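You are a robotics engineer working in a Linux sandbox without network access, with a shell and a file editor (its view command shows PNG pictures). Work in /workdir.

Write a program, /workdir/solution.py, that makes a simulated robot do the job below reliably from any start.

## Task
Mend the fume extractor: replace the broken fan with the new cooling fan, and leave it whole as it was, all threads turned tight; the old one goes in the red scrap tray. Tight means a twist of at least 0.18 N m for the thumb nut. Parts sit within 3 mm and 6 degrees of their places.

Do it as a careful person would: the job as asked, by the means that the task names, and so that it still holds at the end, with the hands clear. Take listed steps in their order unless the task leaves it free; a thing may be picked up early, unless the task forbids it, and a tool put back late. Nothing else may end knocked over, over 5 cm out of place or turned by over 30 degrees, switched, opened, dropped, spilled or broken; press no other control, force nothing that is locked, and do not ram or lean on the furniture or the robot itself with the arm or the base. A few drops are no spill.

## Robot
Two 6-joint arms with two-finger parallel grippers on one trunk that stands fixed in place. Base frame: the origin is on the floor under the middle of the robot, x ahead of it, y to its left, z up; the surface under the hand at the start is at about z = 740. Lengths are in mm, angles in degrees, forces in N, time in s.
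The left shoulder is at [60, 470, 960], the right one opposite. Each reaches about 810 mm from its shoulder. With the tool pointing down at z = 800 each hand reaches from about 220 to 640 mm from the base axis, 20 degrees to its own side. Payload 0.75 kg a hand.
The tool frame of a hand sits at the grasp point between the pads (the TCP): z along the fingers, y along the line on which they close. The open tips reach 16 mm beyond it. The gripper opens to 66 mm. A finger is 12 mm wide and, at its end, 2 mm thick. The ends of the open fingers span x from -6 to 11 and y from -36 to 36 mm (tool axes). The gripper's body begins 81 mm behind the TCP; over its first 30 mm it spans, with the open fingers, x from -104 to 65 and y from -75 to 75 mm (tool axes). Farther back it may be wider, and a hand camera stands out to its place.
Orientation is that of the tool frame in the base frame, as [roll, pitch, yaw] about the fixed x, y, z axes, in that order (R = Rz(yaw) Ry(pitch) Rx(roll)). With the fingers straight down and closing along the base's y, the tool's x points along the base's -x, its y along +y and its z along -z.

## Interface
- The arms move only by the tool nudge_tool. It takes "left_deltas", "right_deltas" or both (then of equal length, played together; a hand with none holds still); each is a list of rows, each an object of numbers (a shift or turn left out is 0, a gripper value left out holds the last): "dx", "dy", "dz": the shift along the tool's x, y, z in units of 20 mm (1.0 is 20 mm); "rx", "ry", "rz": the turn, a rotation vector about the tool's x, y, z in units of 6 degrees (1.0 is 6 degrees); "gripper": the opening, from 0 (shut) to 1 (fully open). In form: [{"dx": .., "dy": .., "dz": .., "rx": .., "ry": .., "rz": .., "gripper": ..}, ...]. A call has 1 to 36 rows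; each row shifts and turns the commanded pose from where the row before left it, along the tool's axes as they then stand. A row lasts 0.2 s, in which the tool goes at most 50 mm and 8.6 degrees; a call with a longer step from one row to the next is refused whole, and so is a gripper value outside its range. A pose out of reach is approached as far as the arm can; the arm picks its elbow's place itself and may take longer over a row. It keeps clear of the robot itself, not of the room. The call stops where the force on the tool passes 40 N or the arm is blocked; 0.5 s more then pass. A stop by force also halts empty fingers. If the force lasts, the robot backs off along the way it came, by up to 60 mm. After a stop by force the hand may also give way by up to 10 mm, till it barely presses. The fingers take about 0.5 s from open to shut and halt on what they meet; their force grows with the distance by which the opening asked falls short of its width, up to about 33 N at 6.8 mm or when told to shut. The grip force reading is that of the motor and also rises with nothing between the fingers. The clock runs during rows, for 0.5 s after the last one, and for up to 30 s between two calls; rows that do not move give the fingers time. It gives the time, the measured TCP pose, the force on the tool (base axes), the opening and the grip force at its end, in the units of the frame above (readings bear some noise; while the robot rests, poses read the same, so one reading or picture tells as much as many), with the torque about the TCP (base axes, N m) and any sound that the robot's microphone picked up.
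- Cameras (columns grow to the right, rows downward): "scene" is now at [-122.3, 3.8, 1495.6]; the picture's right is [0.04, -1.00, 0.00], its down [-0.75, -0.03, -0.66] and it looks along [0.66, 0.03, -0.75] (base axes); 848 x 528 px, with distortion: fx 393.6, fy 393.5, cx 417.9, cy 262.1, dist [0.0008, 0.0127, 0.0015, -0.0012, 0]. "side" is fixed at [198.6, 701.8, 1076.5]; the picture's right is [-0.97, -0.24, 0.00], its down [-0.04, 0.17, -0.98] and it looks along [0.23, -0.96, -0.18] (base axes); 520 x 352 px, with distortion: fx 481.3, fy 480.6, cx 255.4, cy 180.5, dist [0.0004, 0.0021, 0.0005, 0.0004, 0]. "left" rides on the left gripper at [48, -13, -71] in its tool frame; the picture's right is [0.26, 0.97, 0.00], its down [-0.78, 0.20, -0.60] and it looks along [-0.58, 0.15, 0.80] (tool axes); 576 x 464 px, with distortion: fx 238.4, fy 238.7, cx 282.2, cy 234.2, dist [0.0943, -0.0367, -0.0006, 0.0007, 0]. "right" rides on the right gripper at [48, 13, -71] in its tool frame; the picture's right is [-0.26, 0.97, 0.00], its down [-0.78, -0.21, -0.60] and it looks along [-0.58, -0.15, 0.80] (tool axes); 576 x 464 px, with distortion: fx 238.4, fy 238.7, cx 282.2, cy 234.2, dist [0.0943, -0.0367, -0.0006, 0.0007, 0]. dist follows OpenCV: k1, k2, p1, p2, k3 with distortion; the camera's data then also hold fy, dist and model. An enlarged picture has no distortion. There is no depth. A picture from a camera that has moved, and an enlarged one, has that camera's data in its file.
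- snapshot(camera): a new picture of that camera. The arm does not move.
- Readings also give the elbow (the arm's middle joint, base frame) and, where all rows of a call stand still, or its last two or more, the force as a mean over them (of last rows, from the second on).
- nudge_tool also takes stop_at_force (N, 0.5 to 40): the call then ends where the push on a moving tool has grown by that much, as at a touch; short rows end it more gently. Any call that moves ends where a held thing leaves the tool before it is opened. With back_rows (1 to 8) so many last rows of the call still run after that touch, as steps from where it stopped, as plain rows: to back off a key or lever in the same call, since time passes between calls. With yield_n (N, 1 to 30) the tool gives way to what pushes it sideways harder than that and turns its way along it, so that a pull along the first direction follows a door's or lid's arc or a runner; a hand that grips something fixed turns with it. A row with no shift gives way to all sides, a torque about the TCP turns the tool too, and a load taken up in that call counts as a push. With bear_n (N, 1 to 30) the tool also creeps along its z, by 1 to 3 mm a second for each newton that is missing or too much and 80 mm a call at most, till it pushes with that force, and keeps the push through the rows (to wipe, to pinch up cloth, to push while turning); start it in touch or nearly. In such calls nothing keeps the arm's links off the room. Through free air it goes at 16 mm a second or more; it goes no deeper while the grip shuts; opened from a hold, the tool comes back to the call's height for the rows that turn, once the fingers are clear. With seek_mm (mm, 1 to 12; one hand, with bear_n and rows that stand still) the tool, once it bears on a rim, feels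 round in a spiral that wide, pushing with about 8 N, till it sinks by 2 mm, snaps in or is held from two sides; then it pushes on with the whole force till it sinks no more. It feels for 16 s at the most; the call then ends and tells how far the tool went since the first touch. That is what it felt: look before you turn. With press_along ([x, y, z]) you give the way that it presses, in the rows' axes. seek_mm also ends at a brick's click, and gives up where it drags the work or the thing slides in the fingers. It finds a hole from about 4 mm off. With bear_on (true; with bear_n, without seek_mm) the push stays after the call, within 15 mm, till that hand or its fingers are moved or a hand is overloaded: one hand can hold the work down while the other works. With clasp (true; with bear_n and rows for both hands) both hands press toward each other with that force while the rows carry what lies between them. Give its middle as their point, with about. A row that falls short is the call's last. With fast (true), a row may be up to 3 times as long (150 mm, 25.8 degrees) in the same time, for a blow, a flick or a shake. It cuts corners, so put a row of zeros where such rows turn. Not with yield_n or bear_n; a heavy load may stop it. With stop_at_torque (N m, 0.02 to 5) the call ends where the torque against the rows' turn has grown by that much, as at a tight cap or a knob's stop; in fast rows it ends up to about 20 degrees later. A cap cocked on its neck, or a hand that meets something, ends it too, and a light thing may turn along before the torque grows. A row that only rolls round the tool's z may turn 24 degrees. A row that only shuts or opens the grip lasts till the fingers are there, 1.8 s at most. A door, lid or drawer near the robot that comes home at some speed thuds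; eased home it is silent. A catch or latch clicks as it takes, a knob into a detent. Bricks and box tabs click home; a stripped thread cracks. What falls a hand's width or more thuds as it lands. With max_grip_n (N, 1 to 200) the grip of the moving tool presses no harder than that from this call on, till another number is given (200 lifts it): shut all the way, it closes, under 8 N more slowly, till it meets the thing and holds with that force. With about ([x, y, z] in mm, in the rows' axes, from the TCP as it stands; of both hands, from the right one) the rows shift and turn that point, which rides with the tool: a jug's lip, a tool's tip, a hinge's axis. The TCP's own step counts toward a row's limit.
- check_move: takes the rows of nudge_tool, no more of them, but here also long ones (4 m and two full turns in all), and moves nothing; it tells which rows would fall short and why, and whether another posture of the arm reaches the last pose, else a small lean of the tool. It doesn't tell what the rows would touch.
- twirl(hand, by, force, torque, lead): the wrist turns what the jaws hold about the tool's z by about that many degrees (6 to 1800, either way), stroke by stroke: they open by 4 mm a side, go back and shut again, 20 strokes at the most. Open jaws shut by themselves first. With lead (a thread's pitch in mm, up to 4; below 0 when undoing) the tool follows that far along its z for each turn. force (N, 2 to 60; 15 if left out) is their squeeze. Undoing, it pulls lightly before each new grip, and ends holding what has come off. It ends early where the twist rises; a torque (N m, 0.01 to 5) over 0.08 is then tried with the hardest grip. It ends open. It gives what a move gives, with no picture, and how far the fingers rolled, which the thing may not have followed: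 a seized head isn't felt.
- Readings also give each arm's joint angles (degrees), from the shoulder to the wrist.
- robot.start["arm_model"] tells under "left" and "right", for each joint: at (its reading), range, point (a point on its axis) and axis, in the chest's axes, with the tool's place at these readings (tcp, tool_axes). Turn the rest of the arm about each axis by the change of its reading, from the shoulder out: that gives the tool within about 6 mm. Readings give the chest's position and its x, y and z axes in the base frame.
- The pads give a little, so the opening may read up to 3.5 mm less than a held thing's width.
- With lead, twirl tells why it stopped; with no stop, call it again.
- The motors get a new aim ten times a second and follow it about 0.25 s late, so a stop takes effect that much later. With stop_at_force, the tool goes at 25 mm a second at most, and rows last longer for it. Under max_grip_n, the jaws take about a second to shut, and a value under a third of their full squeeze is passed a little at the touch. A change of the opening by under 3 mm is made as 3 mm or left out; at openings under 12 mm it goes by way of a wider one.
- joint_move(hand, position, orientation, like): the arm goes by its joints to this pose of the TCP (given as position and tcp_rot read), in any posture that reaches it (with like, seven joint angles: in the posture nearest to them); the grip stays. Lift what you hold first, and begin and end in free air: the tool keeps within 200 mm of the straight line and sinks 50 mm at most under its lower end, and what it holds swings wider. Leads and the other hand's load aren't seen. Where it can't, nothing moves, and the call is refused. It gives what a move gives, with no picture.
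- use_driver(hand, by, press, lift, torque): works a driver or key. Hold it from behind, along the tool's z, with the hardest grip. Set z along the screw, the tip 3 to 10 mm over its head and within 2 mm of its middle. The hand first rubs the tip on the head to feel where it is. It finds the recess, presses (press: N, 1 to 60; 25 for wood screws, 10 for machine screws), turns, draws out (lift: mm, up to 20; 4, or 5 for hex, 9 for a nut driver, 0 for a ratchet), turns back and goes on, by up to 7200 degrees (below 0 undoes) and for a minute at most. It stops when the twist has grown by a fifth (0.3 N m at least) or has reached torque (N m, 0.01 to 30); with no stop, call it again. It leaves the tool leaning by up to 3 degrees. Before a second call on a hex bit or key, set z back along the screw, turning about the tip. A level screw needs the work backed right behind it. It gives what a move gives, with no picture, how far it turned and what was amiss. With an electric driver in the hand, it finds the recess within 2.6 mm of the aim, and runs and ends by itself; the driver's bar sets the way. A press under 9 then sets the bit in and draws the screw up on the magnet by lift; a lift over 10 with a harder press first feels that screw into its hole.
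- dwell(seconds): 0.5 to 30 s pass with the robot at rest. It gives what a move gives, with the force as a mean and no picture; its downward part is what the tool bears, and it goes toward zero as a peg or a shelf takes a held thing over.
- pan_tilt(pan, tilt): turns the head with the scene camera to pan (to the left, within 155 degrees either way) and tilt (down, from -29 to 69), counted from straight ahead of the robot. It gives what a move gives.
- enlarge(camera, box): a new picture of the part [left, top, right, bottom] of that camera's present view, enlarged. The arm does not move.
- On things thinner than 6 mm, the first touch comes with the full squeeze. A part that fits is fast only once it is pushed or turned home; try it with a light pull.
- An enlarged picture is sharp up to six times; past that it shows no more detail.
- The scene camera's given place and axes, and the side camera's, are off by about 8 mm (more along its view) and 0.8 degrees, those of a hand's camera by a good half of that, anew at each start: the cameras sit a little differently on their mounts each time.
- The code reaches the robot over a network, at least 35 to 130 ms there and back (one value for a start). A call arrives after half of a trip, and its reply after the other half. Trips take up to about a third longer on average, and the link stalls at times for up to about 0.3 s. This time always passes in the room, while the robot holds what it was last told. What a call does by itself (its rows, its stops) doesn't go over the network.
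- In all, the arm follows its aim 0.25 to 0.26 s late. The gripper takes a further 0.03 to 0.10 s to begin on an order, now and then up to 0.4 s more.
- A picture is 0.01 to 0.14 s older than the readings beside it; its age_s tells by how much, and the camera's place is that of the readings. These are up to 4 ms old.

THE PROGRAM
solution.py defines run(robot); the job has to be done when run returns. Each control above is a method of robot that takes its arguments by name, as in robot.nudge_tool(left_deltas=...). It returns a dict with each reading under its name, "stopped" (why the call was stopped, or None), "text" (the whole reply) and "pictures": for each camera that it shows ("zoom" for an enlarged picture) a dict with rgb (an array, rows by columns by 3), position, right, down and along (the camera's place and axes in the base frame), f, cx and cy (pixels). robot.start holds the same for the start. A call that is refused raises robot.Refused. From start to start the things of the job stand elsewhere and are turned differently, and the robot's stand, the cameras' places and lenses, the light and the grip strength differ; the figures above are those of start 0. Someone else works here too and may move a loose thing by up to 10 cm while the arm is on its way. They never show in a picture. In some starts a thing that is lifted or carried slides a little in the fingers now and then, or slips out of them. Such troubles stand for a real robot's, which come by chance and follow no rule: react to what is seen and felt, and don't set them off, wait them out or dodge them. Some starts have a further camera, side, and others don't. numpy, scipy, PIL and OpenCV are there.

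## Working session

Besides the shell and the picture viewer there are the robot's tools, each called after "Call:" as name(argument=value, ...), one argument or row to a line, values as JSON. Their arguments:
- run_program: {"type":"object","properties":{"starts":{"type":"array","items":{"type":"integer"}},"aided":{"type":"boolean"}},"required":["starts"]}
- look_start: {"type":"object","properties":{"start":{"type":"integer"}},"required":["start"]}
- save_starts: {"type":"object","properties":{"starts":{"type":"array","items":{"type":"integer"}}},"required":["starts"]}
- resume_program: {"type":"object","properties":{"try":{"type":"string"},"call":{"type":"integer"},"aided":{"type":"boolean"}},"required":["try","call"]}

Start 0 reads:
time_s: 0.0
left_position: [331.2, 121.9, 1026.3]
left_tcp_rot: [179.4, -0.6, 179.9]
left_wrist_force: [-0.8, 0.1, 0.0]
left_torque: [0.02, 0.02, -0.03]
left_finger_gap: 66.0
left_finger_force: 0.1
left_joint angles: [52.0, 16.9, 0.0, 73.8, 0.2, 90.2, 51.8]
left_elbow: [148.9, 355.9, 1230.1]
right_position: [369.1, -193.7, 1020.5]
right_tcp_rot: [-179.5, -0.7, -179.8]
right_wrist_force: [-0.1, -0.6, -0.6]
right_torque: [0.0, 0.0, -0.01]
right_finger_gap: 66.0
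right_finger_force: 0.0
right_joint angles: [41.8, 11.6, 0.0, 82.6, 0.1, 86.8, 41.5]
right_elbow: [147.9, -391.0, 1241.8]
chest position: [0.1, 0.1, 960.0]
chest axes: [[1.0, 0.0, 0.0], [0.0, 1.0, 0.0], [0.0, 0.0, 1.0]]
head pan, tilt: [2.6, 49.0]
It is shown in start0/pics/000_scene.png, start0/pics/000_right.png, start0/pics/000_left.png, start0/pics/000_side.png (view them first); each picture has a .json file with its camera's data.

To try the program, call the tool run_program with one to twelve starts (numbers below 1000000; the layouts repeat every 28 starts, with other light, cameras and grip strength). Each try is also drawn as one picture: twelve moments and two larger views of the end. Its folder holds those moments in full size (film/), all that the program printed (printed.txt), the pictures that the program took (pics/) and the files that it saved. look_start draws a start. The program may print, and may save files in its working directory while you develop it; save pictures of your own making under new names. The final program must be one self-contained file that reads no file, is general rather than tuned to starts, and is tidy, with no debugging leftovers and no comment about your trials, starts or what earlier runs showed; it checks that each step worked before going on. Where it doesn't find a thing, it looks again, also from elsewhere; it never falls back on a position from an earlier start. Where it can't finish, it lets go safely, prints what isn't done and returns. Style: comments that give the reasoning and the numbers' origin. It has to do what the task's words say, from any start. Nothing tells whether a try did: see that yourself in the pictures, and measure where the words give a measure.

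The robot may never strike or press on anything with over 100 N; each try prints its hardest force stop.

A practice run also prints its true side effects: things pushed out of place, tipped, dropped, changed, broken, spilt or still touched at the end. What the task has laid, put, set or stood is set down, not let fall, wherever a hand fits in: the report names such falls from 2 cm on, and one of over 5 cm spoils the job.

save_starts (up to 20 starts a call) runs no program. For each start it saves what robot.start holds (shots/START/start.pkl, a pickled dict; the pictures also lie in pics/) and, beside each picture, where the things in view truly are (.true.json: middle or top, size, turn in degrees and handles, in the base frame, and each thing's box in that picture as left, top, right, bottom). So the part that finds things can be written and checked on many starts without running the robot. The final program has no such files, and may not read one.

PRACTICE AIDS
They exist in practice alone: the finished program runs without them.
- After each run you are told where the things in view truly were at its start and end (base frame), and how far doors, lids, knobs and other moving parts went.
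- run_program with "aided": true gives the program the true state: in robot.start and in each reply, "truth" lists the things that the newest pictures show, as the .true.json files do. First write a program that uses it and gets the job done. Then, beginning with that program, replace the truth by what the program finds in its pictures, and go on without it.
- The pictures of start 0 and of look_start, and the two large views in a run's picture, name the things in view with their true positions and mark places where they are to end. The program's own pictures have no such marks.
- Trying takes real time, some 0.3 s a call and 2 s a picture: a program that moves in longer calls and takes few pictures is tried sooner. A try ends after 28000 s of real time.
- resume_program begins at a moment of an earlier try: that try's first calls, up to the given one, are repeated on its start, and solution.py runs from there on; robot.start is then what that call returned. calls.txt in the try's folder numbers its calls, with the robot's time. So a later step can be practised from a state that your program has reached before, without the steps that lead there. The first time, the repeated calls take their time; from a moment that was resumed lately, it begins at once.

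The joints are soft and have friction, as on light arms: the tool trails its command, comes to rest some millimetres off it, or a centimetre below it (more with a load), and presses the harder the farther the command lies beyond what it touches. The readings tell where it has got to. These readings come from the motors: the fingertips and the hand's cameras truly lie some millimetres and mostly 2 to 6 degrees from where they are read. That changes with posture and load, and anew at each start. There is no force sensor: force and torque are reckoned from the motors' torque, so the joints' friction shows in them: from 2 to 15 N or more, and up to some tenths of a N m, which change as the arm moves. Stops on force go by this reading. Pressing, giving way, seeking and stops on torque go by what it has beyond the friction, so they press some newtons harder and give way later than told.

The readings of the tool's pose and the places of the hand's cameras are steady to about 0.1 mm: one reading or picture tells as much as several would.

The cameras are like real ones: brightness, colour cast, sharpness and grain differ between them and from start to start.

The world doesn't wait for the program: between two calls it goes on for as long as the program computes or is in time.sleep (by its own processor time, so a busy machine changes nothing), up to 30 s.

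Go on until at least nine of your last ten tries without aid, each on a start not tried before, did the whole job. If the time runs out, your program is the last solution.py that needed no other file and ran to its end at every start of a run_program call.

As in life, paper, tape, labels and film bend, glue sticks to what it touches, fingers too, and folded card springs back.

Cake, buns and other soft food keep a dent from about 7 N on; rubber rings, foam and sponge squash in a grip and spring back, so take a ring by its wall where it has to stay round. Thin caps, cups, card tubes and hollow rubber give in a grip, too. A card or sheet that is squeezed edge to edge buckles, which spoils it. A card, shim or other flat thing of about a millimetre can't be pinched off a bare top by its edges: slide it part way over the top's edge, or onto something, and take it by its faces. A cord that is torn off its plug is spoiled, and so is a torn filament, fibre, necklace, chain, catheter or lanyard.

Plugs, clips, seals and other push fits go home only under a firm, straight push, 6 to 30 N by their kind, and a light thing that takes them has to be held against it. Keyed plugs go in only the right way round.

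```bash
cd /workdir; ls -laR . | head -50; cat start0/pics/*.json; nproc; free -g; python3 --version
```

```text
.:
total 16
drwxr-xr-x  4 agent agent 4096 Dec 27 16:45 .
drwxr-xr-x 22 root  root  4096 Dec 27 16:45 ..
drwxr-xr-x  2 agent agent 4096 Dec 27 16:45 pics
drwxr-xr-x  3 agent agent 4096 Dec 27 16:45 start0

./pics:
total 8
drwxr-xr-x 2 agent agent 4096 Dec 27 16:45 .
drwxr-xr-x 4 agent agent 4096 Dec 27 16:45 ..

./start0:
total 12
drwxr-xr-x 3 agent agent 4096 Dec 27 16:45 .
drwxr-xr-x 4 agent agent 4096 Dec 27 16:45 ..
drwxr-xr-x 2 agent agent 4096 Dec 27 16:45 pics

./start0/pics:
total 1704
drwxr-xr-x 2 agent agent   4096 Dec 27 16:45 .
drwxr-xr-x 3 agent agent   4096 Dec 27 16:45 ..
-rw-r--r-- 1 agent agent    273 Jan  1  1970 000_left.json
-rw-r--r-- 1 agent agent 371913 Jan  1  1970 000_left.png
-rw-r--r-- 1 agent agent    276 Jan  1  1970 000_right.json
-rw-r--r-- 1 agent agent 397171 Jan  1  1970 000_right.png
-rw-r--r-- 1 agent agent    270 Jan  1  1970 000_scene.json
-rw-r--r-- 1 agent agent 670686 Jan  1  1970 000_scene.png
-rw-r--r-- 1 agent agent    273 Jan  1  1970 000_side.json
-rw-r--r-- 1 agent agent 277618 Jan  1  1970 000_side.png
{"position": [283.9, 107.3, 1097.9], "right": [-0.2524, 0.9675, 0.0146], "down": [0.7826, 0.1953, 0.591], "along": [0.5689, 0.1605, -0.8065], "f": 238.4, "cx": 282.2, "cy": 234.2, "fy": 238.7, "dist": [0.0943, -0.0367, -0.0006, 0.0007, 0], "model": "radial", "age_s": 0.02}{"position": [321.6, -180.2, 1091.8], "right": [0.2545, 0.967, -0.0107], "down": [0.7826, -0.1994, 0.5897], "along": [0.5682, -0.1584, -0.8075], "f": 238.4, "cx": 282.2, "cy": 234.2, "fy": 238.7, "dist": [0.0943, -0.0367, -0.0006, 0.0007, 0], "model": "radial", "age_s": 0.03}{"position": [-122.3, 3.8, 1495.6], "right": [0.045, -0.999, 0.0], "down":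 [-0.7541, -0.034, -0.6559], "along": [0.6552, 0.0295, -0.7549], "f": 393.6, "cx": 417.9, "cy": 262.1, "fy": 393.5, "dist": [0.0008, 0.0127, 0.0015, -0.0012, 0], "model": "radial", "age_s": 0.048}{"position": [198.6, 701.8, 1076.5], "right": [-0.9716, -0.2366, 0.0], "down": [-0.0415, 0.1703, -0.9845], "along": [0.233, -0.9566, -0.1753], "f": 481.3, "cx": 255.4, "cy": 180.5, "fy": 480.6, "dist": [0.0004, 0.0021, 0.0005, 0.0004, 0], "model": "radial", "age_s": 0.026}2
               total        used        free      shared  buff/cache   available
Mem:               3           0           3           0           0           3
Swap:              0           0           0
Python 3.13.15
```

View /workdir/start0/pics/000_scene.png

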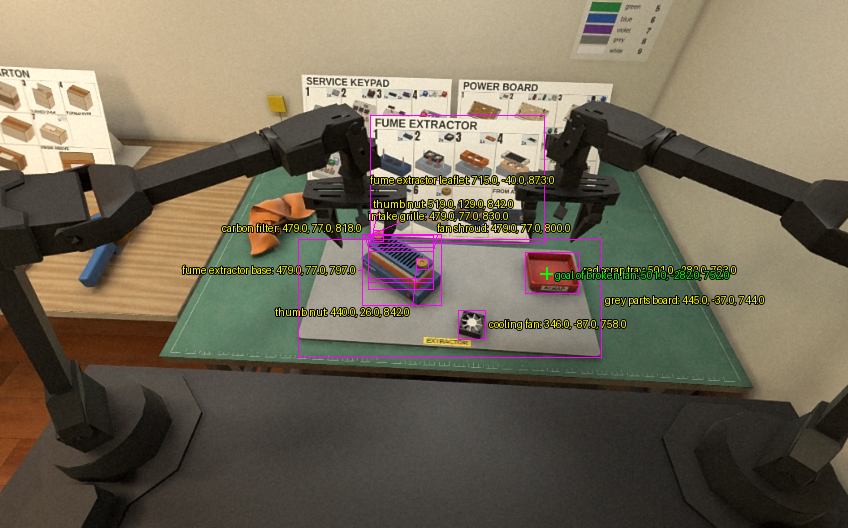

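View /workdir/start0/pics/000_right.png

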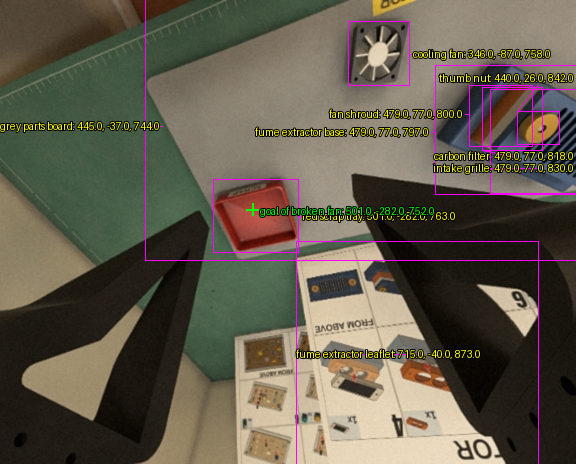

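View /workdir/start0/pics/000_left.png

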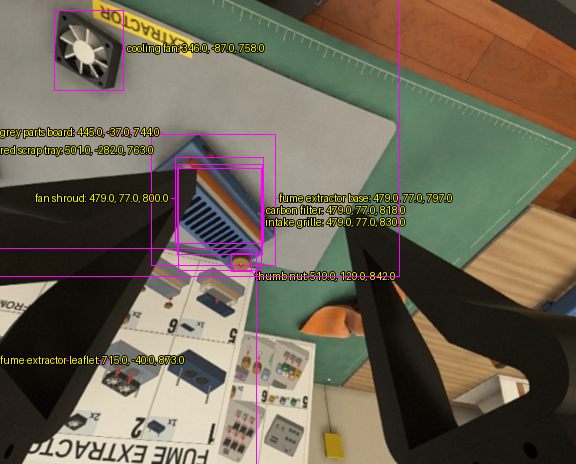

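View /workdir/start0/pics/000_side.png

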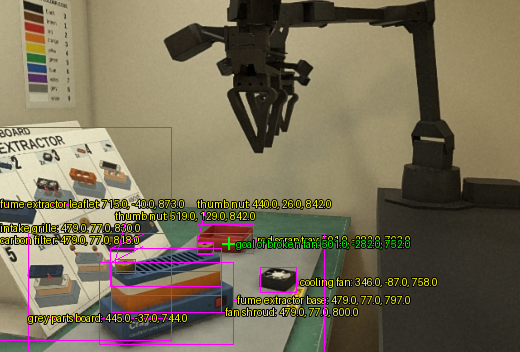

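Call:
save_starts(
  starts=[0,1,2,3,4,5,6,7,8,9,10,11,12,13],
)

```text
shots/0: start.pkl, pics/000_scene.true.json, pics/000_right.true.json, pics/000_left.true.json, pics/000_side.true.json
shots/1: start.pkl, pics/000_scene.true.json, pics/000_right.true.json, pics/000_left.true.json, pics/000_side.true.json
shots/2: start.pkl, pics/000_scene.true.json, pics/000_right.true.json, pics/000_left.true.json, pics/000_side.true.json
shots/3: start.pkl, pics/000_scene.true.json, pics/000_right.true.json, pics/000_left.true.json, pics/000_side.true.json
shots/4: start.pkl, pics/000_scene.true.json, pics/000_right.true.json, pics/000_left.true.json, pics/000_side.true.json
shots/5: start.pkl, pics/000_scene.true.json, pics/000_right.true.json, pics/000_left.true.json, pics/000_side.true.json
shots/6: start.pkl, pics/000_scene.true.json, pics/000_right.true.json, pics/000_left.true.json, pics/000_side.true.json
shots/7: start.pkl, pics/000_scene.true.json, pics/000_right.true.json, pics/000_left.true.json, pics/000_side.true.json
shots/8: start.pkl, pics/000_scene.true.json, pics/000_right.true.json, pics/000_left.true.json, pics/000_side.true.json
shots/9: start.pkl, pics/000_scene.true.json, pics/000_right.true.json, pics/000_left.true.json, pics/000_side.true.json
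shots/10: start.pkl, pics/000_scene.true.json, pics/000_right.true.json, pics/000_left.true.json, pics/000_side.true.json
shots/11: start.pkl, pics/000_scene.true.json, pics/000_right.true.json, pics/000_left.true.json, pics/000_side.true.json
shots/12: start.pkl, pics/000_scene.true.json, pics/000_right.true.json, pics/000_left.true.json, pics/000_side.true.json
shots/13: start.pkl, pics/000_scene.true.json, pics/000_right.true.json, pics/000_left.true.json, pics/000_side.true.json
```

```bash
cd /workdir; ls shots/0/pics; cat shots/0/pics/000_scene.true.json; echo; python3 -c "
import pickle
d=pickle.load(open('shots/0/start.pkl','rb'))
for k,v in d.items():
    if k=='pictures':
        for c,p in v.items(): print(c,{kk:(vv if kk!='rgb' else vv.shape) for kk,vv in p.items()})
    else: print(k,':',v)
"; pip list 2>/dev/null
```

```text
000_left.json
000_left.png
000_left.true.json
000_right.json
000_right.png
000_right.true.json
000_scene.json
000_scene.png
000_scene.true.json
000_side.json
000_side.png
000_side.true.json
{"time_s": 0.0, "things": [{"name": "fume extractor base", "centre": [479.0, 77.0, 797.0], "size": [180.0, 84.0, 99.0], "yaw": -127.0, "tilt": 0, "foot_top_z": [748.0, 847.0], "box": [362, 234, 441, 305]}, {"name": "cooling fan", "centre": [346.0, -87.0, 758.0], "size": [50.0, 50.0, 20.0], "yaw": 75.0, "tilt": 0, "foot_top_z": [748.0, 768.0], "box": [458, 310, 485, 339]}, {"name": "fan shroud", "centre": [479.0, 77.0, 800.0], "size": [152.0, 58.0, 24.0], "yaw": -127.0, "tilt": 0, "foot_top_z": [788.0, 812.0], "box": [368, 251, 433, 289]}, {"name": "carbon filter", "centre": [479.0, 77.0, 818.0], "size": [152.0, 58.0, 13.0], "yaw": -127.0, "tilt": 0, "foot_top_z": [812.0, 825.0], "box": [368, 247, 433, 282]}, {"name": "intake grille", "centre": [479.0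, 77.0, 830.0], "size": [152.0, 58.0, 10.0], "yaw": -127.0, "tilt": 0, "foot_top_z": [825.0, 835.0], "box": [368, 235, 433, 278]}, {"name": "thumb nut", "centre": [519.0, 129.0, 842.0], "size": [26.0, 26.0, 14.0], "yaw": -127.0, "tilt": 0, "foot_top_z": [835.0, 849.0], "box": [373, 230, 383, 241]}, {"name": "thumb nut", "centre": [440.0, 26.0, 842.0], "size": [26.0, 26.0, 14.0], "yaw": -127.0, "tilt": 0, "foot_top_z": [835.0, 849.0], "box": [416, 258, 428, 269]}, {"name": "red scrap tray", "top": [501.0, -282.0, 752.0], "size": [102.0, 92.0], "yaw": -91.0}, {"name": "red scrap tray", "centre": [501.0, -282.0, 763.0], "size": [110.0, 100.0, 30.0], "yaw": -91.0, "tilt": 0, "foot_top_z": [748.0, 778.0], "box": [525, 252, 579, 293]}, {"name": "grey parts board", "centre": [445.0, -37.0, 744.0], "size": [640.0, 300.0, 8.0], "yaw": -91.0, "tilt": 0, "foot_top_z": [740.0, 748.0], "box": [298, 239, 601, 357]}, {"name": "fume extractor leaflet", "centre": [715.0, -40.0, 873.0], "size": [420.0, 193.0, 265.0], "yaw": -90.0, "tilt": 0, "foot_top_z": [740.0, 1005.0], "box": [370, 115, 544, 243]}]}
stopped : None
text : time_s: 0.0
left_position: [331.2, 121.9, 1026.3]
left_tcp_rot: [179.4, -0.6, 179.9]
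left_wrist_force: [-0.8, 0.1, 0.0]
left_torque: [0.02, 0.02, -0.03]
left_finger_gap: 66.0
left_finger_force: 0.1
left_joint angles: [52.0, 16.9, 0.0, 73.8, 0.2, 90.2, 51.8]
left_elbow: [148.9, 355.9, 1230.1]
right_position: [369.1, -193.7, 1020.5]
right_tcp_rot: [-179.5, -0.7, -179.8]
right_wrist_force: [-0.1, -0.6, -0.6]
right_torque: [0.0, 0.0, -0.01]
right_finger_gap: 66.0
right_finger_force: 0.0
right_joint angles: [41.8, 11.6, 0.0, 82.6, 0.1, 86.8, 41.5]
right_elbow: [147.9, -391.0, 1241.8]
chest position: [0.1, 0.1, 960.0]
chest axes: [[1.0, 0.0, 0.0], [0.0, 1.0, 0.0], [0.0, 0.0, 1.0]]
head pan, tilt: [2.6, 49.0]
time_s : 0.0
left_position : [331.2, 121.9, 1026.3]
left_tcp_rot : [179.4, -0.6, 179.9]
left_wrist_force : [-0.8, 0.1, 0.0]
left_torque : [0.02, 0.02, -0.03]
left_finger_gap : 66.0
left_finger_force : 0.1
left_joint angles : [52.0, 16.9, 0.0, 73.8, 0.2, 90.2, 51.8]
left_elbow : [148.9, 355.9, 1230.1]
right_position : [369.1, -193.7, 1020.5]
right_tcp_rot : [-179.5, -0.7, -179.8]
right_wrist_force : [-0.1, -0.6, -0.6]
right_torque : [0.0, 0.0, -0.01]
right_finger_gap : 66.0
right_finger_force : 0.0
right_joint angles : [41.8, 11.6, 0.0, 82.6, 0.1, 86.8, 41.5]
right_elbow : [147.9, -391.0, 1241.8]
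chest position : [0.1, 0.1, 960.0]
chest axes : [[1.0, 0.0, 0.0], [0.0, 1.0, 0.0], [0.0, 0.0, 1.0]]
head pan, tilt : [2.6, 49.0]
scene {'position': array([-122.3,    3.8, 1495.6]), 'right': array([ 0.045, -0.999,  0.   ]), 'down': array([-0.7541, -0.034 , -0.6559]), 'along': array([ 0.6552,  0.0295, -0.7549]), 'f': 393.6, 'cx': 417.9, 'cy': 262.1, 'fy': 393.5, 'dist': array([ 0.0008,  0.0127,  0.0015, -0.0012,  0.    ]), 'model': 'radial', 'age_s': 0.048, 'rgb': (528, 848, 3)}
right {'position': array([ 321.6, -180.2, 1091.8]), 'right': array([ 0.2545,  0.967 , -0.0107]), 'down': array([ 0.7826, -0.1994,  0.5897]), 'along': array([ 0.5682, -0.1584, -0.8075]), 'f': 238.4, 'cx': 282.2, 'cy': 234.2, 'fy': 238.7, 'dist': array([ 0.0943, -0.0367, -0.0006,  0.0007,  0.    ]), 'model': 'radial', 'age_s': 0.03, 'rgb': (464, 576, 3)}
left {'position': array([ 283.9,  107.3, 1097.9]), 'right': array([-0.2524,  0.9675,  0.0146]), 'down': array([0.7826, 0.1953, 0.591 ]), 'along': array([ 0.5689,  0.1605, -0.8065]), 'f': 238.4, 'cx': 282.2, 'cy': 234.2, 'fy': 238.7, 'dist': array([ 0.0943, -0.0367, -0.0006,  0.0007,  0.    ]), 'model': 'radial', 'age_s': 0.02, 'rgb': (464, 576, 3)}
side {'position': array([ 198.6,  701.8, 1076.5]), 'right': array([-0.9716, -0.2366,  0.    ]), 'down': array([-0.0415,  0.1703, -0.9845]), 'along': array([ 0.233 , -0.9566, -0.1753]), 'f': 481.3, 'cx': 255.4, 'cy': 180.5, 'fy': 480.6, 'dist': array([0.0004, 0.0021, 0.0005, 0.0004, 0.    ]), 'model': 'radial', 'age_s': 0.026, 'rgb': (352, 520, 3)}
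arm_model : {'left': {'at': [52.03, 16.94, 0.0, 73.78, 0.18, 90.17, 51.83], 'range': [[-175.0, 175.0], [-104.0, 70.0], [0.0, 0.0], [2.0, 178.0], [-175.0, 175.0], [-105.0, 126.0], [-175.0, 175.0]], 'point': [[60.0, 470.0, -48.0], [60.0, 470.0, 0.0], [60.0, 470.0, 0.0], [148.8, 356.2, 269.6], [271.9, 198.5, 267.1], [333.4, 119.7, 265.9], [332.1, 120.8, 161.2]], 'axis': [[0.0, 0.0, -1.0], [0.7883, 0.6153, 0.0], [0.0, 0.0, 0.0], [0.7883, 0.6153, 0.0], [-0.6152, 0.7882, 0.0125], [0.7883, 0.6153, -0.0032], [0.0121, -0.0103, 0.9999]], 'slides': [False, False, False, False, False, False, False], 'tcp': [331.1, 121.8, 66.2], 'tool_axes': [[-0.9999, 0.0025, 0.0113], [0.0026, 0.9999, 0.0102], [-0.0113, 0.0103, -0.9999]]}, 'right': {'at': [41.77, 11.59, 0.0, 82.56, 0.09, 86.76, 41.53], 'range': [[-175.0, 175.0], [-104.0, 70.0], [0.0, 0.0], [2.0, 178.0], [-175.0, 175.0], [-105.0, 126.0], [-175.0, 175.0]], 'point': [[60.0, -470.0, -48.1], [60.0, -470.0, 0.0], [60.0, -470.0, 0.0], [148.5, -391.0, 281.9], [297.2, -258.1, 267.4], [371.6, -191.7, 260.2], [370.3, -192.7, 155.4]], 'axis': [[0.0, 0.0, 1.0], [-0.6662, 0.7458, 0.0], [0.0, 0.0, 0.0], [-0.6662, 0.7458, 0.0], [0.7439, 0.6644, -0.0725], [-0.6661, 0.7459, 0.0015], [-0.013, -0.0096, -0.9999]], 'slides': [False, False, False, False, False, False, False], 'tcp': [369.1, -193.6, 60.5], 'tool_axes': [[-0.9999, -0.0032, 0.0122], [-0.0033, 0.9999, -0.0096], [-0.0122, -0.0096, -0.9999]]}}
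```

Call:
save_starts(
  starts=[14,15,16,17,18,19,20,21,22,23,24,25,26,27],
)

```text
shots/14: start.pkl, pics/000_scene.true.json, pics/000_right.true.json, pics/000_left.true.json, pics/000_side.true.json
shots/15: start.pkl, pics/000_scene.true.json, pics/000_right.true.json, pics/000_left.true.json, pics/000_side.true.json
shots/16: start.pkl, pics/000_scene.true.json, pics/000_right.true.json, pics/000_left.true.json, pics/000_side.true.json
shots/17: start.pkl, pics/000_scene.true.json, pics/000_right.true.json, pics/000_left.true.json, pics/000_side.true.json
shots/18: start.pkl, pics/000_scene.true.json, pics/000_right.true.json, pics/000_left.true.json, pics/000_side.true.json
shots/19: start.pkl, pics/000_scene.true.json, pics/000_right.true.json, pics/000_left.true.json, pics/000_side.true.json
shots/20: start.pkl, pics/000_scene.true.json, pics/000_right.true.json, pics/000_left.true.json, pics/000_side.true.json
shots/21: start.pkl, pics/000_scene.true.json, pics/000_right.true.json, pics/000_left.true.json, pics/000_side.true.json
shots/22: start.pkl, pics/000_scene.true.json, pics/000_right.true.json, pics/000_left.true.json, pics/000_side.true.json
shots/23: start.pkl, pics/000_scene.true.json, pics/000_right.true.json, pics/000_left.true.json, pics/000_side.true.json
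shots/24: start.pkl, pics/000_scene.true.json, pics/000_right.true.json, pics/000_left.true.json, pics/000_side.true.json
shots/25: start.pkl, pics/000_scene.true.json, pics/000_right.true.json, pics/000_left.true.json, pics/000_side.true.json
shots/26: start.pkl, pics/000_scene.true.json, pics/000_right.true.json, pics/000_left.true.json, pics/000_side.true.json
shots/27: start.pkl, pics/000_scene.true.json, pics/000_right.true.json, pics/000_left.true.json, pics/000_side.true.json
```

```bash
cd /workdir; python3 -c "
import json,pickle,glob
for s in range(28):
    T={}
    for f in glob.glob(f'shots/{s}/pics/*.true.json'):
        for t in json.load(open(f))['things']:
            T[(t['name'],str(t.get('centre',t.get('top'))))]=t
    d=pickle.load(open(f'shots/{s}/start.pkl','rb'))
    print('---',s,d['left_position'],d['right_position'],d['head pan, tilt'],d['chest position'],list(d['pictures']))
    for k,t in sorted(T.items()):
        if 'top' in t: continue
        print('   ',t['name'],t.get('centre',t.get('top')),t['size'],t['yaw'],t.get('foot_top_z'))
" > truths.txt; head -120 truths.txt; grep -c . truths.txt; python3 -c "import cv2,scipy,numpy;print(cv2.__version__,scipy.__version__,numpy.__version__)"; python3 -c "import matplotlib; print('mpl')"; python3 -c "import torch"; python3 -c "import sklearn"; which gcc g++
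```

```text
--- 0 [331.2, 121.9, 1026.3] [369.1, -193.7, 1020.5] [2.6, 49.0] [0.1, 0.1, 960.0] ['scene', 'right', 'left', 'side']
    carbon filter [479.0, 77.0, 818.0] [152.0, 58.0, 13.0] -127.0 [812.0, 825.0]
    cooling fan [346.0, -87.0, 758.0] [50.0, 50.0, 20.0] 75.0 [748.0, 768.0]
    fan shroud [479.0, 77.0, 800.0] [152.0, 58.0, 24.0] -127.0 [788.0, 812.0]
    fume extractor base [479.0, 77.0, 797.0] [180.0, 84.0, 99.0] -127.0 [748.0, 847.0]
    fume extractor leaflet [715.0, -40.0, 873.0] [420.0, 193.0, 265.0] -90.0 [740.0, 1005.0]
    grey parts board [445.0, -37.0, 744.0] [640.0, 300.0, 8.0] -91.0 [740.0, 748.0]
    intake grille [479.0, 77.0, 830.0] [152.0, 58.0, 10.0] -127.0 [825.0, 835.0]
    red scrap tray [501.0, -282.0, 763.0] [110.0, 100.0, 30.0] -91.0 [748.0, 778.0]
    thumb nut [440.0, 26.0, 842.0] [26.0, 26.0, 14.0] -127.0 [835.0, 849.0]
    thumb nut [519.0, 129.0, 842.0] [26.0, 26.0, 14.0] -127.0 [835.0, 849.0]
--- 1 [346.9, 62.8, 1033.5] [307.7, -174.0, 1078.9] [-16.4, 58.6] [0.1, 0.0, 960.1] ['scene', 'right', 'left', 'side']
    carbon filter [461.0, -62.0, 818.0] [152.0, 58.0, 13.0] -101.0 [812.0, 825.0]
    cooling fan [300.0, -72.0, 758.0] [50.0, 50.0, 20.0] 40.0 [748.0, 768.0]
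    fan shroud [461.0, -62.0, 800.0] [152.0, 58.0, 24.0] -101.0 [788.0, 812.0]
    fume extractor base [461.0, -62.0, 797.0] [180.0, 84.0, 99.0] -101.0 [748.0, 847.0]
    fume extractor leaflet [713.0, -31.0, 873.0] [420.0, 193.0, 265.0] -89.0 [740.0, 1005.0]
    grey parts board [437.0, -21.0, 744.0] [640.0, 300.0, 8.0] -89.0 [740.0, 748.0]
    intake grille [461.0, -62.0, 830.0] [152.0, 58.0, 10.0] -101.0 [825.0, 835.0]
    red scrap tray [503.0, -264.0, 763.0] [110.0, 100.0, 30.0] -89.0 [748.0, 778.0]
    thumb nut [449.0, -126.0, 842.0] [26.0, 26.0, 14.0] -101.0 [835.0, 849.0]
    thumb nut [473.0, 1.0, 842.0] [26.0, 26.0, 14.0] -101.0 [835.0, 849.0]
--- 2 [268.5, 106.1, 1064.7] [321.6, -145.5, 1039.2] [-19.0, 45.1] [0.0, -0.0, 960.0] ['scene', 'right', 'left', 'side']
    carbon filter [468.0, 71.0, 818.0] [152.0, 58.0, 13.0] -50.0 [812.0, 825.0]
    cooling fan [301.0, -93.0, 758.0] [50.0, 50.0, 20.0] 117.0 [748.0, 768.0]
    fan shroud [468.0, 71.0, 800.0] [152.0, 58.0, 24.0] -50.0 [788.0, 812.0]
    fume extractor base [468.0, 71.0, 797.0] [180.0, 84.0, 99.0] -50.0 [748.0, 847.0]
    fume extractor leaflet [715.0, -90.0, 873.0] [420.0, 193.0, 265.0] -90.0 [740.0, 1005.0]
    grey parts board [446.0, -57.0, 744.0] [640.0, 300.0, 8.0] -90.0 [740.0, 748.0]
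    intake grille [468.0, 71.0, 830.0] [152.0, 58.0, 10.0] -50.0 [825.0, 835.0]
    red scrap tray [414.0, -332.0, 763.0] [110.0, 100.0, 30.0] 90.0 [748.0, 778.0]
    thumb nut [427.0, 122.0, 842.0] [26.0, 26.0, 14.0] -50.0 [835.0, 849.0]
    thumb nut [510.0, 21.0, 842.0] [26.0, 26.0, 14.0] -50.0 [835.0, 849.0]
--- 3 [300.1, 186.7, 1089.4] [329.4, -125.9, 1025.1] [0.5, 54.9] [-0.0, 0.1, 960.0] ['scene', 'right', 'left', 'side']
    carbon filter [461.0, 110.0, 818.0] [152.0, 58.0, 13.0] -74.0 [812.0, 825.0]
    cooling fan [512.0, -101.0, 758.0] [50.0, 50.0, 20.0] -176.0 [748.0, 768.0]
    fan shroud [461.0, 110.0, 800.0] [152.0, 58.0, 24.0] -74.0 [788.0, 812.0]
    fume extractor base [461.0, 110.0, 797.0] [180.0, 84.0, 99.0] -74.0 [748.0, 847.0]
    fume extractor leaflet [710.0, -31.0, 873.0] [420.0, 193.0, 265.0] -92.0 [740.0, 1005.0]
    grey parts board [429.0, -4.0, 744.0] [640.0, 300.0, 8.0] -92.0 [740.0, 748.0]
    intake grille [461.0, 110.0, 830.0] [152.0, 58.0, 10.0] -74.0 [825.0, 835.0]
    red scrap tray [324.0, -257.0, 763.0] [110.0, 100.0, 30.0] 77.0 [748.0, 778.0]
    thumb nut [443.0, 173.0, 842.0] [26.0, 26.0, 14.0] -74.0 [835.0, 849.0]
    thumb nut [480.0, 48.0, 842.0] [26.0, 26.0, 14.0] -74.0 [835.0, 849.0]
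--- 4 [343.0, 78.1, 976.8] [364.4, -203.4, 1025.9] [-7.2, 56.4] [-0.1, -0.1, 959.9] ['scene', 'right', 'left', 'side']
    carbon filter [387.0, -53.0, 818.0] [152.0, 58.0, 13.0] -92.0 [812.0, 825.0]
    cooling fan [288.0, -14.0, 758.0] [50.0, 50.0, 20.0] 161.0 [748.0, 768.0]
    fan shroud [387.0, -53.0, 800.0] [152.0, 58.0, 24.0] -92.0 [788.0, 812.0]
    fume extractor base [387.0, -53.0, 797.0] [180.0, 84.0, 99.0] -92.0 [748.0, 847.0]
    fume extractor leaflet [665.0, -40.0, 873.0] [420.0, 193.0, 265.0] -90.0 [740.0, 1005.0]
    grey parts board [391.0, -81.0, 744.0] [640.0, 300.0, 8.0] -88.0 [740.0, 748.0]
    intake grille [387.0, -53.0, 830.0] [152.0, 58.0, 10.0] -92.0 [825.0, 835.0]
    red scrap tray [352.0, -285.0, 763.0] [110.0, 100.0, 30.0] -13.0 [748.0, 778.0]
    thumb nut [385.0, -118.0, 842.0] [26.0, 26.0, 14.0] -92.0 [835.0, 849.0]
    thumb nut [389.0, 12.0, 842.0] [26.0, 26.0, 14.0] -92.0 [835.0, 849.0]
--- 5 [350.7, 30.1, 976.1] [341.6, -240.4, 1094.7] [-32.0, 58.2] [-0.0, 0.2, 959.9] ['scene', 'right', 'left', 'side']
    carbon filter [474.0, -84.0, 818.0] [152.0, 58.0, 13.0] -117.0 [812.0, 825.0]
    cooling fan [368.0, -236.0, 758.0] [50.0, 50.0, 20.0] -82.0 [748.0, 768.0]
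    fan shroud [474.0, -84.0, 800.0] [152.0, 58.0, 24.0] -117.0 [788.0, 812.0]
    fume extractor base [474.0, -84.0, 797.0] [180.0, 84.0, 99.0] -117.0 [748.0, 847.0]
    fume extractor leaflet [715.0, -40.0, 873.0] [420.0, 193.0, 265.0] -90.0 [740.0, 1005.0]
    grey parts board [444.0, -46.0, 744.0] [640.0, 300.0, 8.0] -90.0 [740.0, 748.0]
    intake grille [474.0, -84.0, 830.0] [152.0, 58.0, 10.0] -117.0 [825.0, 835.0]
    red scrap tray [503.0, -292.0, 763.0] [110.0, 100.0, 30.0] -90.0 [748.0, 778.0]
    thumb nut [444.0, -142.0, 842.0] [26.0, 26.0, 14.0] -117.0 [835.0, 849.0]
    thumb nut [504.0, -27.0, 842.0] [26.0, 26.0, 14.0] -117.0 [835.0, 849.0]
--- 6 [285.9, 37.4, 1041.5] [420.0, -356.5, 1047.8] [-24.0, 51.6] [-0.0, -0.0, 960.1] ['scene', 'right', 'left', 'side']
    carbon filter [400.0, -75.0, 818.0] [152.0, 58.0, 13.0] -74.0 [812.0, 825.0]
    cooling fan [331.0, -223.0, 758.0] [50.0, 50.0, 20.0] -81.0 [748.0, 768.0]
    fan shroud [400.0, -75.0, 800.0] [152.0, 58.0, 24.0] -74.0 [788.0, 812.0]
    fume extractor base [400.0, -75.0, 797.0] [180.0, 84.0, 99.0] -74.0 [748.0, 847.0]
    grey parts board [449.0, -52.0, 744.0] [640.0, 300.0, 8.0] -90.0 [740.0, 748.0]
    intake grille [400.0, -75.0, 830.0] [152.0, 58.0, 10.0] -74.0 [825.0, 835.0]
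    red scrap tray [509.0, -297.0, 763.0] [110.0, 100.0, 30.0] -90.0 [748.0, 778.0]
    thumb nut [383.0, -12.0, 842.0] [26.0, 26.0, 14.0] -74.0 [835.0, 849.0]
    thumb nut [418.0, -137.0, 842.0] [26.0, 26.0, 14.0] -74.0 [835.0, 849.0]
--- 7 [331.2, 121.6, 1011.7] [317.6, -154.1, 1066.1] [-17.2, 54.2] [-0.0, 0.1, 960.2] ['scene', 'right', 'left', 'side']
    carbon filter [460.0, 27.0, 818.0] [152.0, 58.0, 13.0] -72.0 [812.0, 825.0]
    cooling fan [352.0, -190.0, 758.0] [50.0, 50.0, 20.0] 49.0 [748.0, 768.0]
    fan shroud [460.0, 27.0, 800.0] [152.0, 58.0, 24.0] -72.0 [788.0, 812.0]
    fume extractor base [460.0, 27.0, 797.0] [180.0, 84.0, 99.0] -72.0 [748.0, 847.0]
    fume extractor leaflet [715.0, -40.0, 873.0] [420.0, 193.0, 265.0] -90.0 [740.0, 1005.0]
    grey parts board [433.0, -37.0, 744.0] [640.0, 300.0, 8.0] -87.0 [740.0, 748.0]
    intake grille [460.0, 27.0, 830.0] [152.0, 58.0, 10.0] -72.0 [825.0, 835.0]
    red scrap tray [506.0, -279.0, 763.0] [110.0, 100.0, 30.0] -87.0 [748.0, 778.0]
    thumb nut [440.0, 89.0, 842.0] [26.0, 26.0, 14.0] -72.0 [835.0, 849.0]
    thumb nut [480.0, -35.0, 842.0] [26.0, 26.0, 14.0] -72.0 [835.0, 849.0]
--- 8 [323.7, 140.9, 1021.4] [354.8, -219.6, 1019.0] [-5.7, 61.4] [0.0, -0.0, 959.7] ['scene', 'right', 'left', 'side']
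    carbon filter [459.0, 19.0, 818.0] [152.0, 58.0, 13.0] -89.0 [812.0, 825.0]
    cooling fan [326.0, -62.0, 758.0] [50.0, 50.0, 20.0] -162.0 [748.0, 768.0]
    fan shroud [459.0, 19.0, 800.0] [152.0, 58.0, 24.0] -89.0 [788.0, 812.0]
    fume extractor base [460.0, 19.0, 797.0] [180.0, 84.0, 99.0] -89.0 [748.0, 847.0]
    fume extractor leaflet [663.0, -68.0, 873.0] [420.0, 193.0, 265.0] -92.0 [740.0, 1005.0]
    grey parts board [395.0, -90.0, 744.0] [640.0, 300.0, 8.0] -90.0 [740.0, 748.0]
    intake grille [459.0, 19.0, 830.0] [152.0, 58.0, 10.0] -89.0 [825.0, 835.0]
95
4.12.0 1.16.1 2.3.5Traceback (most recent call last):
  File "<string>", line 12, in <module>
    print('   ',t['name'],t.get('centre',t.get('top')),t['size'],t['yaw'],t.get('foot_top_z'))
                                                       ~^^^^^^^^
KeyError: 'size'
Traceback (most recent call last):
  File "<string>", line 1, in <module>
    import matplotlib; print('mpl')
    ^^^^^^^^^^^^^^^^^
ModuleNotFoundError: No module named 'matplotlib'
Traceback (most recent call last):
  File "<string>", line 1, in <module>
    import torch
ModuleNotFoundError: No module named 'torch'
Traceback (most recent call last):
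  File "<string>", line 1, in <module>
    import sklearn
ModuleNotFoundError: No module named 'sklearn'
which: no gcc in (/usr/local/sbin:/usr/local/bin:/usr/sbin:/usr/bin:/sbin:/bin)
which: no g++ in (/usr/local/sbin:/usr/local/bin:/usr/sbin:/usr/bin:/sbin:/bin)
```

```bash
cd /workdir; python3 -c "
import cv2,numpy as np,pickle
ims=[]
for s in range(28):
    d=pickle.load(open(f'shots/{s}/start.pkl','rb'))
    im=d['pictures']['scene']['rgb'][:,:,::-1]
    im=im[60:420,200:700].copy()
    cv2.putText(im,str(s),(5,25),0,1,(0,255,255),2)
    ims.append(im)
for k in range(3):
    ii=ims[k*12:k*12+12]
    while len(ii)<12: ii.append(ii[0]*0)
    cv2.imwrite(f'pics/m{k}.png',np.vstack([np.hstack(ii[r*3:r*3+3]) for r in range(4)]))
"
```

```text
(no output)
```

```bash
cd /workdir; python3 -c "
import json,pickle,glob
for s in range(28):
    T={}
    for f in glob.glob(f'shots/{s}/pics/*.true.json'):
        for t in json.load(open(f))['things']:
            T[(t['name'],str(t.get('centre',t.get('top'))))]=t
    d=pickle.load(open(f'shots/{s}/start.pkl','rb'))
    print('---',s,d['left_position'],d['right_position'],d['head pan, tilt'],list(d['pictures'])[3:])
    for k,t in sorted(T.items()):
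        if 'top' in t: continue
        if t['name'] in ('carbon filter','fan shroud','intake grille','thumb nut'): continue
        print('   ',t['name'],t.get('centre',t.get('top')),t.get('size') if t['name'] not in ('cooling fan','fume extractor base','grey parts board','red scrap tray','fume extractor leaflet') else '',t.get('yaw'), t if 'size' not in t else '')
" > truths.txt; cat truths.txt
```

```text
--- 0 [331.2, 121.9, 1026.3] [369.1, -193.7, 1020.5] [2.6, 49.0] ['side']
    cooling fan [346.0, -87.0, 758.0]  75.0 
    fume extractor base [479.0, 77.0, 797.0]  -127.0 
    fume extractor leaflet [715.0, -40.0, 873.0]  -90.0 
    grey parts board [445.0, -37.0, 744.0]  -91.0 
    red scrap tray [501.0, -282.0, 763.0]  -91.0 
--- 1 [346.9, 62.8, 1033.5] [307.7, -174.0, 1078.9] [-16.4, 58.6] ['side']
    cooling fan [300.0, -72.0, 758.0]  40.0 
    fume extractor base [461.0, -62.0, 797.0]  -101.0 
    fume extractor leaflet [713.0, -31.0, 873.0]  -89.0 
    grey parts board [437.0, -21.0, 744.0]  -89.0 
    red scrap tray [503.0, -264.0, 763.0]  -89.0 
--- 2 [268.5, 106.1, 1064.7] [321.6, -145.5, 1039.2] [-19.0, 45.1] ['side']
    cooling fan [301.0, -93.0, 758.0]  117.0 
    fume extractor base [468.0, 71.0, 797.0]  -50.0 
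    fume extractor leaflet [715.0, -90.0, 873.0]  -90.0 
    grey parts board [446.0, -57.0, 744.0]  -90.0 
    red scrap tray [414.0, -332.0, 763.0]  90.0 
--- 3 [300.1, 186.7, 1089.4] [329.4, -125.9, 1025.1] [0.5, 54.9] ['side']
    cooling fan [512.0, -101.0, 758.0]  -176.0 
    fume extractor base [461.0, 110.0, 797.0]  -74.0 
    fume extractor leaflet [710.0, -31.0, 873.0]  -92.0 
    grey parts board [429.0, -4.0, 744.0]  -92.0 
    red scrap tray [324.0, -257.0, 763.0]  77.0 
--- 4 [343.0, 78.1, 976.8] [364.4, -203.4, 1025.9] [-7.2, 56.4] ['side']
    cooling fan [288.0, -14.0, 758.0]  161.0 
    fume extractor base [387.0, -53.0, 797.0]  -92.0 
    fume extractor leaflet [665.0, -40.0, 873.0]  -90.0 
    grey parts board [391.0, -81.0, 744.0]  -88.0 
    red scrap tray [352.0, -285.0, 763.0]  -13.0 
--- 5 [350.7, 30.1, 976.1] [341.6, -240.4, 1094.7] [-32.0, 58.2] ['side']
    cooling fan [368.0, -236.0, 758.0]  -82.0 
    fume extractor base [474.0, -84.0, 797.0]  -117.0 
    fume extractor leaflet [715.0, -40.0, 873.0]  -90.0 
    grey parts board [444.0, -46.0, 744.0]  -90.0 
    red scrap tray [503.0, -292.0, 763.0]  -90.0 
--- 6 [285.9, 37.4, 1041.5] [420.0, -356.5, 1047.8] [-24.0, 51.6] ['side']
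    cooling fan [331.0, -223.0, 758.0]  -81.0 
    fume extractor base [400.0, -75.0, 797.0]  -74.0 
    grey parts board [449.0, -52.0, 744.0]  -90.0 
    red scrap tray [509.0, -297.0, 763.0]  -90.0 
--- 7 [331.2, 121.6, 1011.7] [317.6, -154.1, 1066.1] [-17.2, 54.2] ['side']
    cooling fan [352.0, -190.0, 758.0]  49.0 
    fume extractor base [460.0, 27.0, 797.0]  -72.0 
    fume extractor leaflet [715.0, -40.0, 873.0]  -90.0 
    grey parts board [433.0, -37.0, 744.0]  -87.0 
    red scrap tray [506.0, -279.0, 763.0]  -87.0 
--- 8 [323.7, 140.9, 1021.4] [354.8, -219.6, 1019.0] [-5.7, 61.4] ['side']
    cooling fan [326.0, -62.0, 758.0]  -162.0 
    fume extractor base [460.0, 19.0, 797.0]  -89.0 
    fume extractor leaflet [663.0, -68.0, 873.0]  -92.0 
    grey parts board [395.0, -90.0, 744.0]  -90.0 
    orange cloth [604.0, 377.0, 766.0] None None {'name': 'orange cloth', 'centre': [604.0, 377.0, 766.0], 'corners': [[473.0, 407.0, 754.0], [724.0, 268.0, 756.0], [746.0, 299.0, 741.0], [490.0, 419.0, 741.0]], 'top_z': 827.0, 'own_corners': [[490.0, 419.0, 741.0], [630.0, 393.0, 741.0], [746.0, 299.0, 741.0], [548.0, 418.0, 800.0]], 'lies_open': 0.19, 'box': [297, 262, 409, 319]}
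    red scrap tray [455.0, -335.0, 763.0]  -90.0 
--- 9 [351.7, -0.5, 975.9] [351.3, -299.2, 1043.0] [-16.9, 45.9] ['side']
    cooling fan [291.0, -242.0, 758.0]  -174.0 
    fume extractor base [343.0, -79.0, 797.0]  -111.0 
    fume extractor leaflet [665.0, -40.0, 873.0]  -90.0 
    grey parts board [395.0, -40.0, 744.0]  -90.0 
    red scrap tray [455.0, -285.0, 763.0]  -90.0 
--- 10 [350.0, 42.8, 1020.0] [354.3, -307.6, 1082.4] [-19.4, 45.9] ['side']
    cooling fan [327.0, -224.0, 758.0]  -72.0 
    fume extractor base [481.0, -49.0, 797.0]  -53.0 
    fume extractor leaflet [715.0, -40.0, 873.0]  -90.0 
    grey parts board [448.0, -91.0, 744.0]  -90.0 
    red scrap tray [328.0, -354.0, 763.0]  -34.0 
--- 11 [335.5, 109.5, 1025.7] [307.5, -174.3, 1069.0] [-29.7, 59.2] ['side']
    cooling fan [335.0, 58.0, 758.0]  -157.0 
    fume extractor base [478.0, -74.0, 797.0]  -121.0 
    fume extractor leaflet [715.0, 34.0, 873.0]  -89.0 
    grey parts board [427.0, -38.0, 744.0]  -89.0 
    red scrap tray [330.0, -256.0, 763.0]  -106.0 
--- 12 [389.5, 147.1, 977.0] [401.9, -224.7, 1019.4] [-3.7, 56.4] ['side']
    cooling fan [489.0, -198.0, 758.0]  47.0 
    fume extractor base [451.0, 63.0, 797.0]  -97.0 
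    fume extractor leaflet [715.0, -40.0, 873.0]  -90.0 
    grey parts board [440.0, -56.0, 744.0]  -89.0 
    orange cloth [654.0, 427.0, 766.0] None None {'name': 'orange cloth', 'centre': [654.0, 427.0, 766.0], 'corners': [[523.0, 457.0, 754.0], [774.0, 318.0, 756.0], [796.0, 349.0, 741.0], [540.0, 469.0, 741.0]], 'top_z': 827.0, 'own_corners': [[540.0, 469.0, 741.0], [680.0, 443.0, 741.0], [796.0, 349.0, 741.0], [598.0, 468.0, 800.0]], 'lies_open': 0.19, 'box': [308, 269, 440, 349]}
    red scrap tray [505.0, -300.0, 763.0]  -89.0 
--- 13 [339.3, 95.3, 1003.5] [314.6, -160.6, 1090.4] [5.1, 63.5] ['side']
    cooling fan [458.0, -181.0, 758.0]  63.0 
    fume extractor base [426.0, -14.0, 797.0]  -82.0 
    fume extractor leaflet [715.0, -66.0, 873.0]  -89.0 
    grey parts board [445.0, -40.0, 744.0]  -90.0 
    red scrap tray [505.0, -285.0, 763.0]  -90.0 
--- 14 [359.6, 212.8, 1010.1] [276.5, -82.4, 1057.6] [-12.5, 46.3] ['side']
    cooling fan [524.0, -121.0, 756.0]  145.0 
    fume extractor base [481.0, 97.0, 797.0]  5.0 
    fume extractor leaflet [746.0, 265.0, 873.0]  -45.0 
    grey parts board [555.0, 74.0, 744.0]  -45.0 
    orange cloth [373.0, 552.0, 766.0] None None {'name': 'orange cloth', 'centre': [373.0, 552.0, 766.0], 'corners': [[259.0, 481.0, 754.0], [534.0, 560.0, 756.0], [528.0, 597.0, 741.0], [263.0, 501.0, 741.0]], 'top_z': 827.0, 'own_corners': [[263.0, 501.0, 741.0], [380.0, 582.0, 741.0], [528.0, 597.0, 741.0], [304.0, 541.0, 800.0]], 'lies_open': 0.19, 'box': [468, 111, 588, 284]}
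--- 15 [368.5, 196.7, 1019.3] [267.3, -108.9, 1073.3] [0.0, 45.7] ['side']
    cooling fan [293.0, -117.0, 758.0]  36.0 
    fume extractor base [414.0, 89.0, 797.0]  -134.0 
    grey parts board [445.0, -40.0, 744.0]  -90.0 
    red scrap tray [505.0, -285.0, 763.0]  -90.0 
--- 16 [349.6, 41.3, 1004.4] [347.8, -231.5, 1077.7] [-26.8, 49.4] ['side']
    cooling fan [343.0, -135.0, 758.0]  0.0 
    fume extractor base [480.0, -95.0, 797.0]  -67.0 
    fume extractor leaflet [765.0, -40.0, 873.0]  -90.0 
    grey parts board [490.0, -48.0, 744.0]  -89.0 
    red scrap tray [409.0, -283.0, 763.0]  139.0 
--- 17 [347.1, 59.2, 976.5] [370.4, -317.6, 1001.2] [-17.4, 52.8] ['side']
    cooling fan [309.0, -208.0, 758.0]  50.0 
    fume extractor base [410.0, -45.0, 797.0]  -37.0 
    fume extractor leaflet [664.0, -76.0, 873.0]  -90.0 
    grey parts board [399.0, -98.0, 744.0]  -90.0 
    red scrap tray [460.0, -342.0, 763.0]  -90.0 
--- 18 [350.7, 28.8, 975.4] [414.9, -265.7, 1022.8] [-3.1, 56.4] ['side']
    cooling fan [336.0, -162.0, 758.0]  -168.0 
    fume extractor base [471.0, -80.0, 797.0]  -107.0 
    fume extractor leaflet [711.0, -95.0, 873.0]  -89.0 
    grey parts board [438.0, -118.0, 744.0]  -89.0 
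    red scrap tray [455.0, -324.0, 763.0]  113.0 
--- 19 [345.3, 68.9, 976.6] [340.7, -242.2, 1094.5] [-4.1, 56.6] ['side']
    cooling fan [309.0, -230.0, 758.0]  122.0 
    fume extractor base [408.0, -42.0, 797.0]  -111.0 
    fume extractor leaflet [651.0, -62.0, 873.0]  -90.0 
    grey parts board [380.0, -88.0, 744.0]  -89.0 
    orange cloth [604.0, 377.0, 766.0] None None {'name': 'orange cloth', 'centre': [604.0, 377.0, 766.0], 'corners': [[473.0, 407.0, 754.0], [724.0, 269.0, 756.0], [746.0, 299.0, 741.0], [490.0, 419.0, 741.0]], 'top_z': 827.0, 'own_corners': [[490.0, 419.0, 741.0], [630.0, 393.0, 741.0], [746.0, 299.0, 741.0], [548.0, 418.0, 800.0]], 'lies_open': 0.19, 'box': [319, 222, 450, 317]}
    red scrap tray [346.0, -364.0, 763.0]  169.0 
--- 20 [340.6, 90.9, 999.9] [307.0, -174.8, 1089.1] [0.7, 58.9] ['side']
    cooling fan [332.0, -156.0, 758.0]  112.0 
    fume extractor base [405.0, 4.0, 797.0]  -105.0 
    fume extractor leaflet [715.0, -40.0, 873.0]  -90.0 
    grey parts board [439.0, -53.0, 744.0]  -88.0 
    red scrap tray [393.0, -320.0, 763.0]  175.0 
--- 21 [350.1, 228.9, 1072.9] [330.7, -122.4, 1034.7] [-12.9, 48.5] ['side']
    cooling fan [452.0, -41.0, 757.0]  -26.0 
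    fume extractor base [496.0, 93.0, 797.0]  -18.0 
    fume extractor leaflet [691.0, 313.0, 873.0]  -44.0 
    grey parts board [484.0, 145.0, 744.0]  -45.0 
    red scrap tray [608.0, -130.0, 763.0]  83.0 
--- 22 [351.6, 18.7, 1001.8] [330.1, -337.6, 1026.2] [-7.5, 49.1] ['side']
    cooling fan [313.0, -246.0, 758.0]  -23.0 
    fume extractor base [442.0, -82.0, 797.0]  -51.0 
    fume extractor leaflet [665.0, -90.0, 873.0]  -90.0 
    grey parts board [397.0, -90.0, 744.0]  -89.0 
    red scrap tray [461.0, -334.0, 763.0]  -89.0 
--- 23 [332.8, 116.4, 977.3] [357.2, -215.9, 1025.1] [3.7, 43.1] ['side']
    cooling fan [305.0, -115.0, 758.0]  70.0 
    fume extractor base [421.0, 7.0, 797.0]  -77.0 
    fume extractor leaflet [715.0, -40.0, 873.0]  -90.0 
    grey parts board [447.0, -39.0, 744.0]  -91.0 
    red scrap tray [503.0, -285.0, 763.0]  -91.0 
--- 24 [360.6, 210.6, 1048.9] [339.1, -95.8, 977.1] [2.6, 52.2] ['side']
    cooling fan [334.0, -110.0, 757.0]  50.0 
    fume extractor base [443.0, 94.0, 797.0]  -106.0 
    grey parts board [488.0, -14.0, 744.0]  -89.0 
    red scrap tray [424.0, -264.0, 763.0]  25.0 
--- 25 [332.3, 118.9, 1020.3] [354.3, -221.4, 1073.5] [-3.1, 43.7] ['side']
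    cooling fan [370.0, -172.0, 758.0]  40.0 
    fume extractor base [434.0, 6.0, 797.0]  -56.0 
    grey parts board [445.0, -72.0, 744.0]  -89.0 
    red scrap tray [509.0, -316.0, 763.0]  -89.0 
--- 26 [332.8, 116.5, 977.8] [329.4, -124.0, 1016.4] [-9.4, 39.4] ['side']
    cooling fan [532.0, -107.0, 758.0]  -169.0 
    fume extractor base [388.0, 56.0, 797.0]  -89.0 
    fume extractor leaflet [716.0, -55.0, 873.0]  -89.0 
    grey parts board [436.0, -81.0, 744.0]  -89.0 
    red scrap tray [502.0, -325.0, 763.0]  -89.0 
--- 27 [346.2, 64.3, 976.7] [305.8, -285.8, 1100.0] [-22.4, 45.9] ['side']
    cooling fan [298.0, -116.0, 758.0]  84.0 
    fume extractor base [454.0, -79.0, 797.0]  -58.0 
    fume extractor leaflet [718.0, 4.0, 873.0]  -90.0 
    grey parts board [447.0, -52.0, 744.0]  -91.0 
    red scrap tray [410.0, -310.0, 763.0]  -77.0 
```

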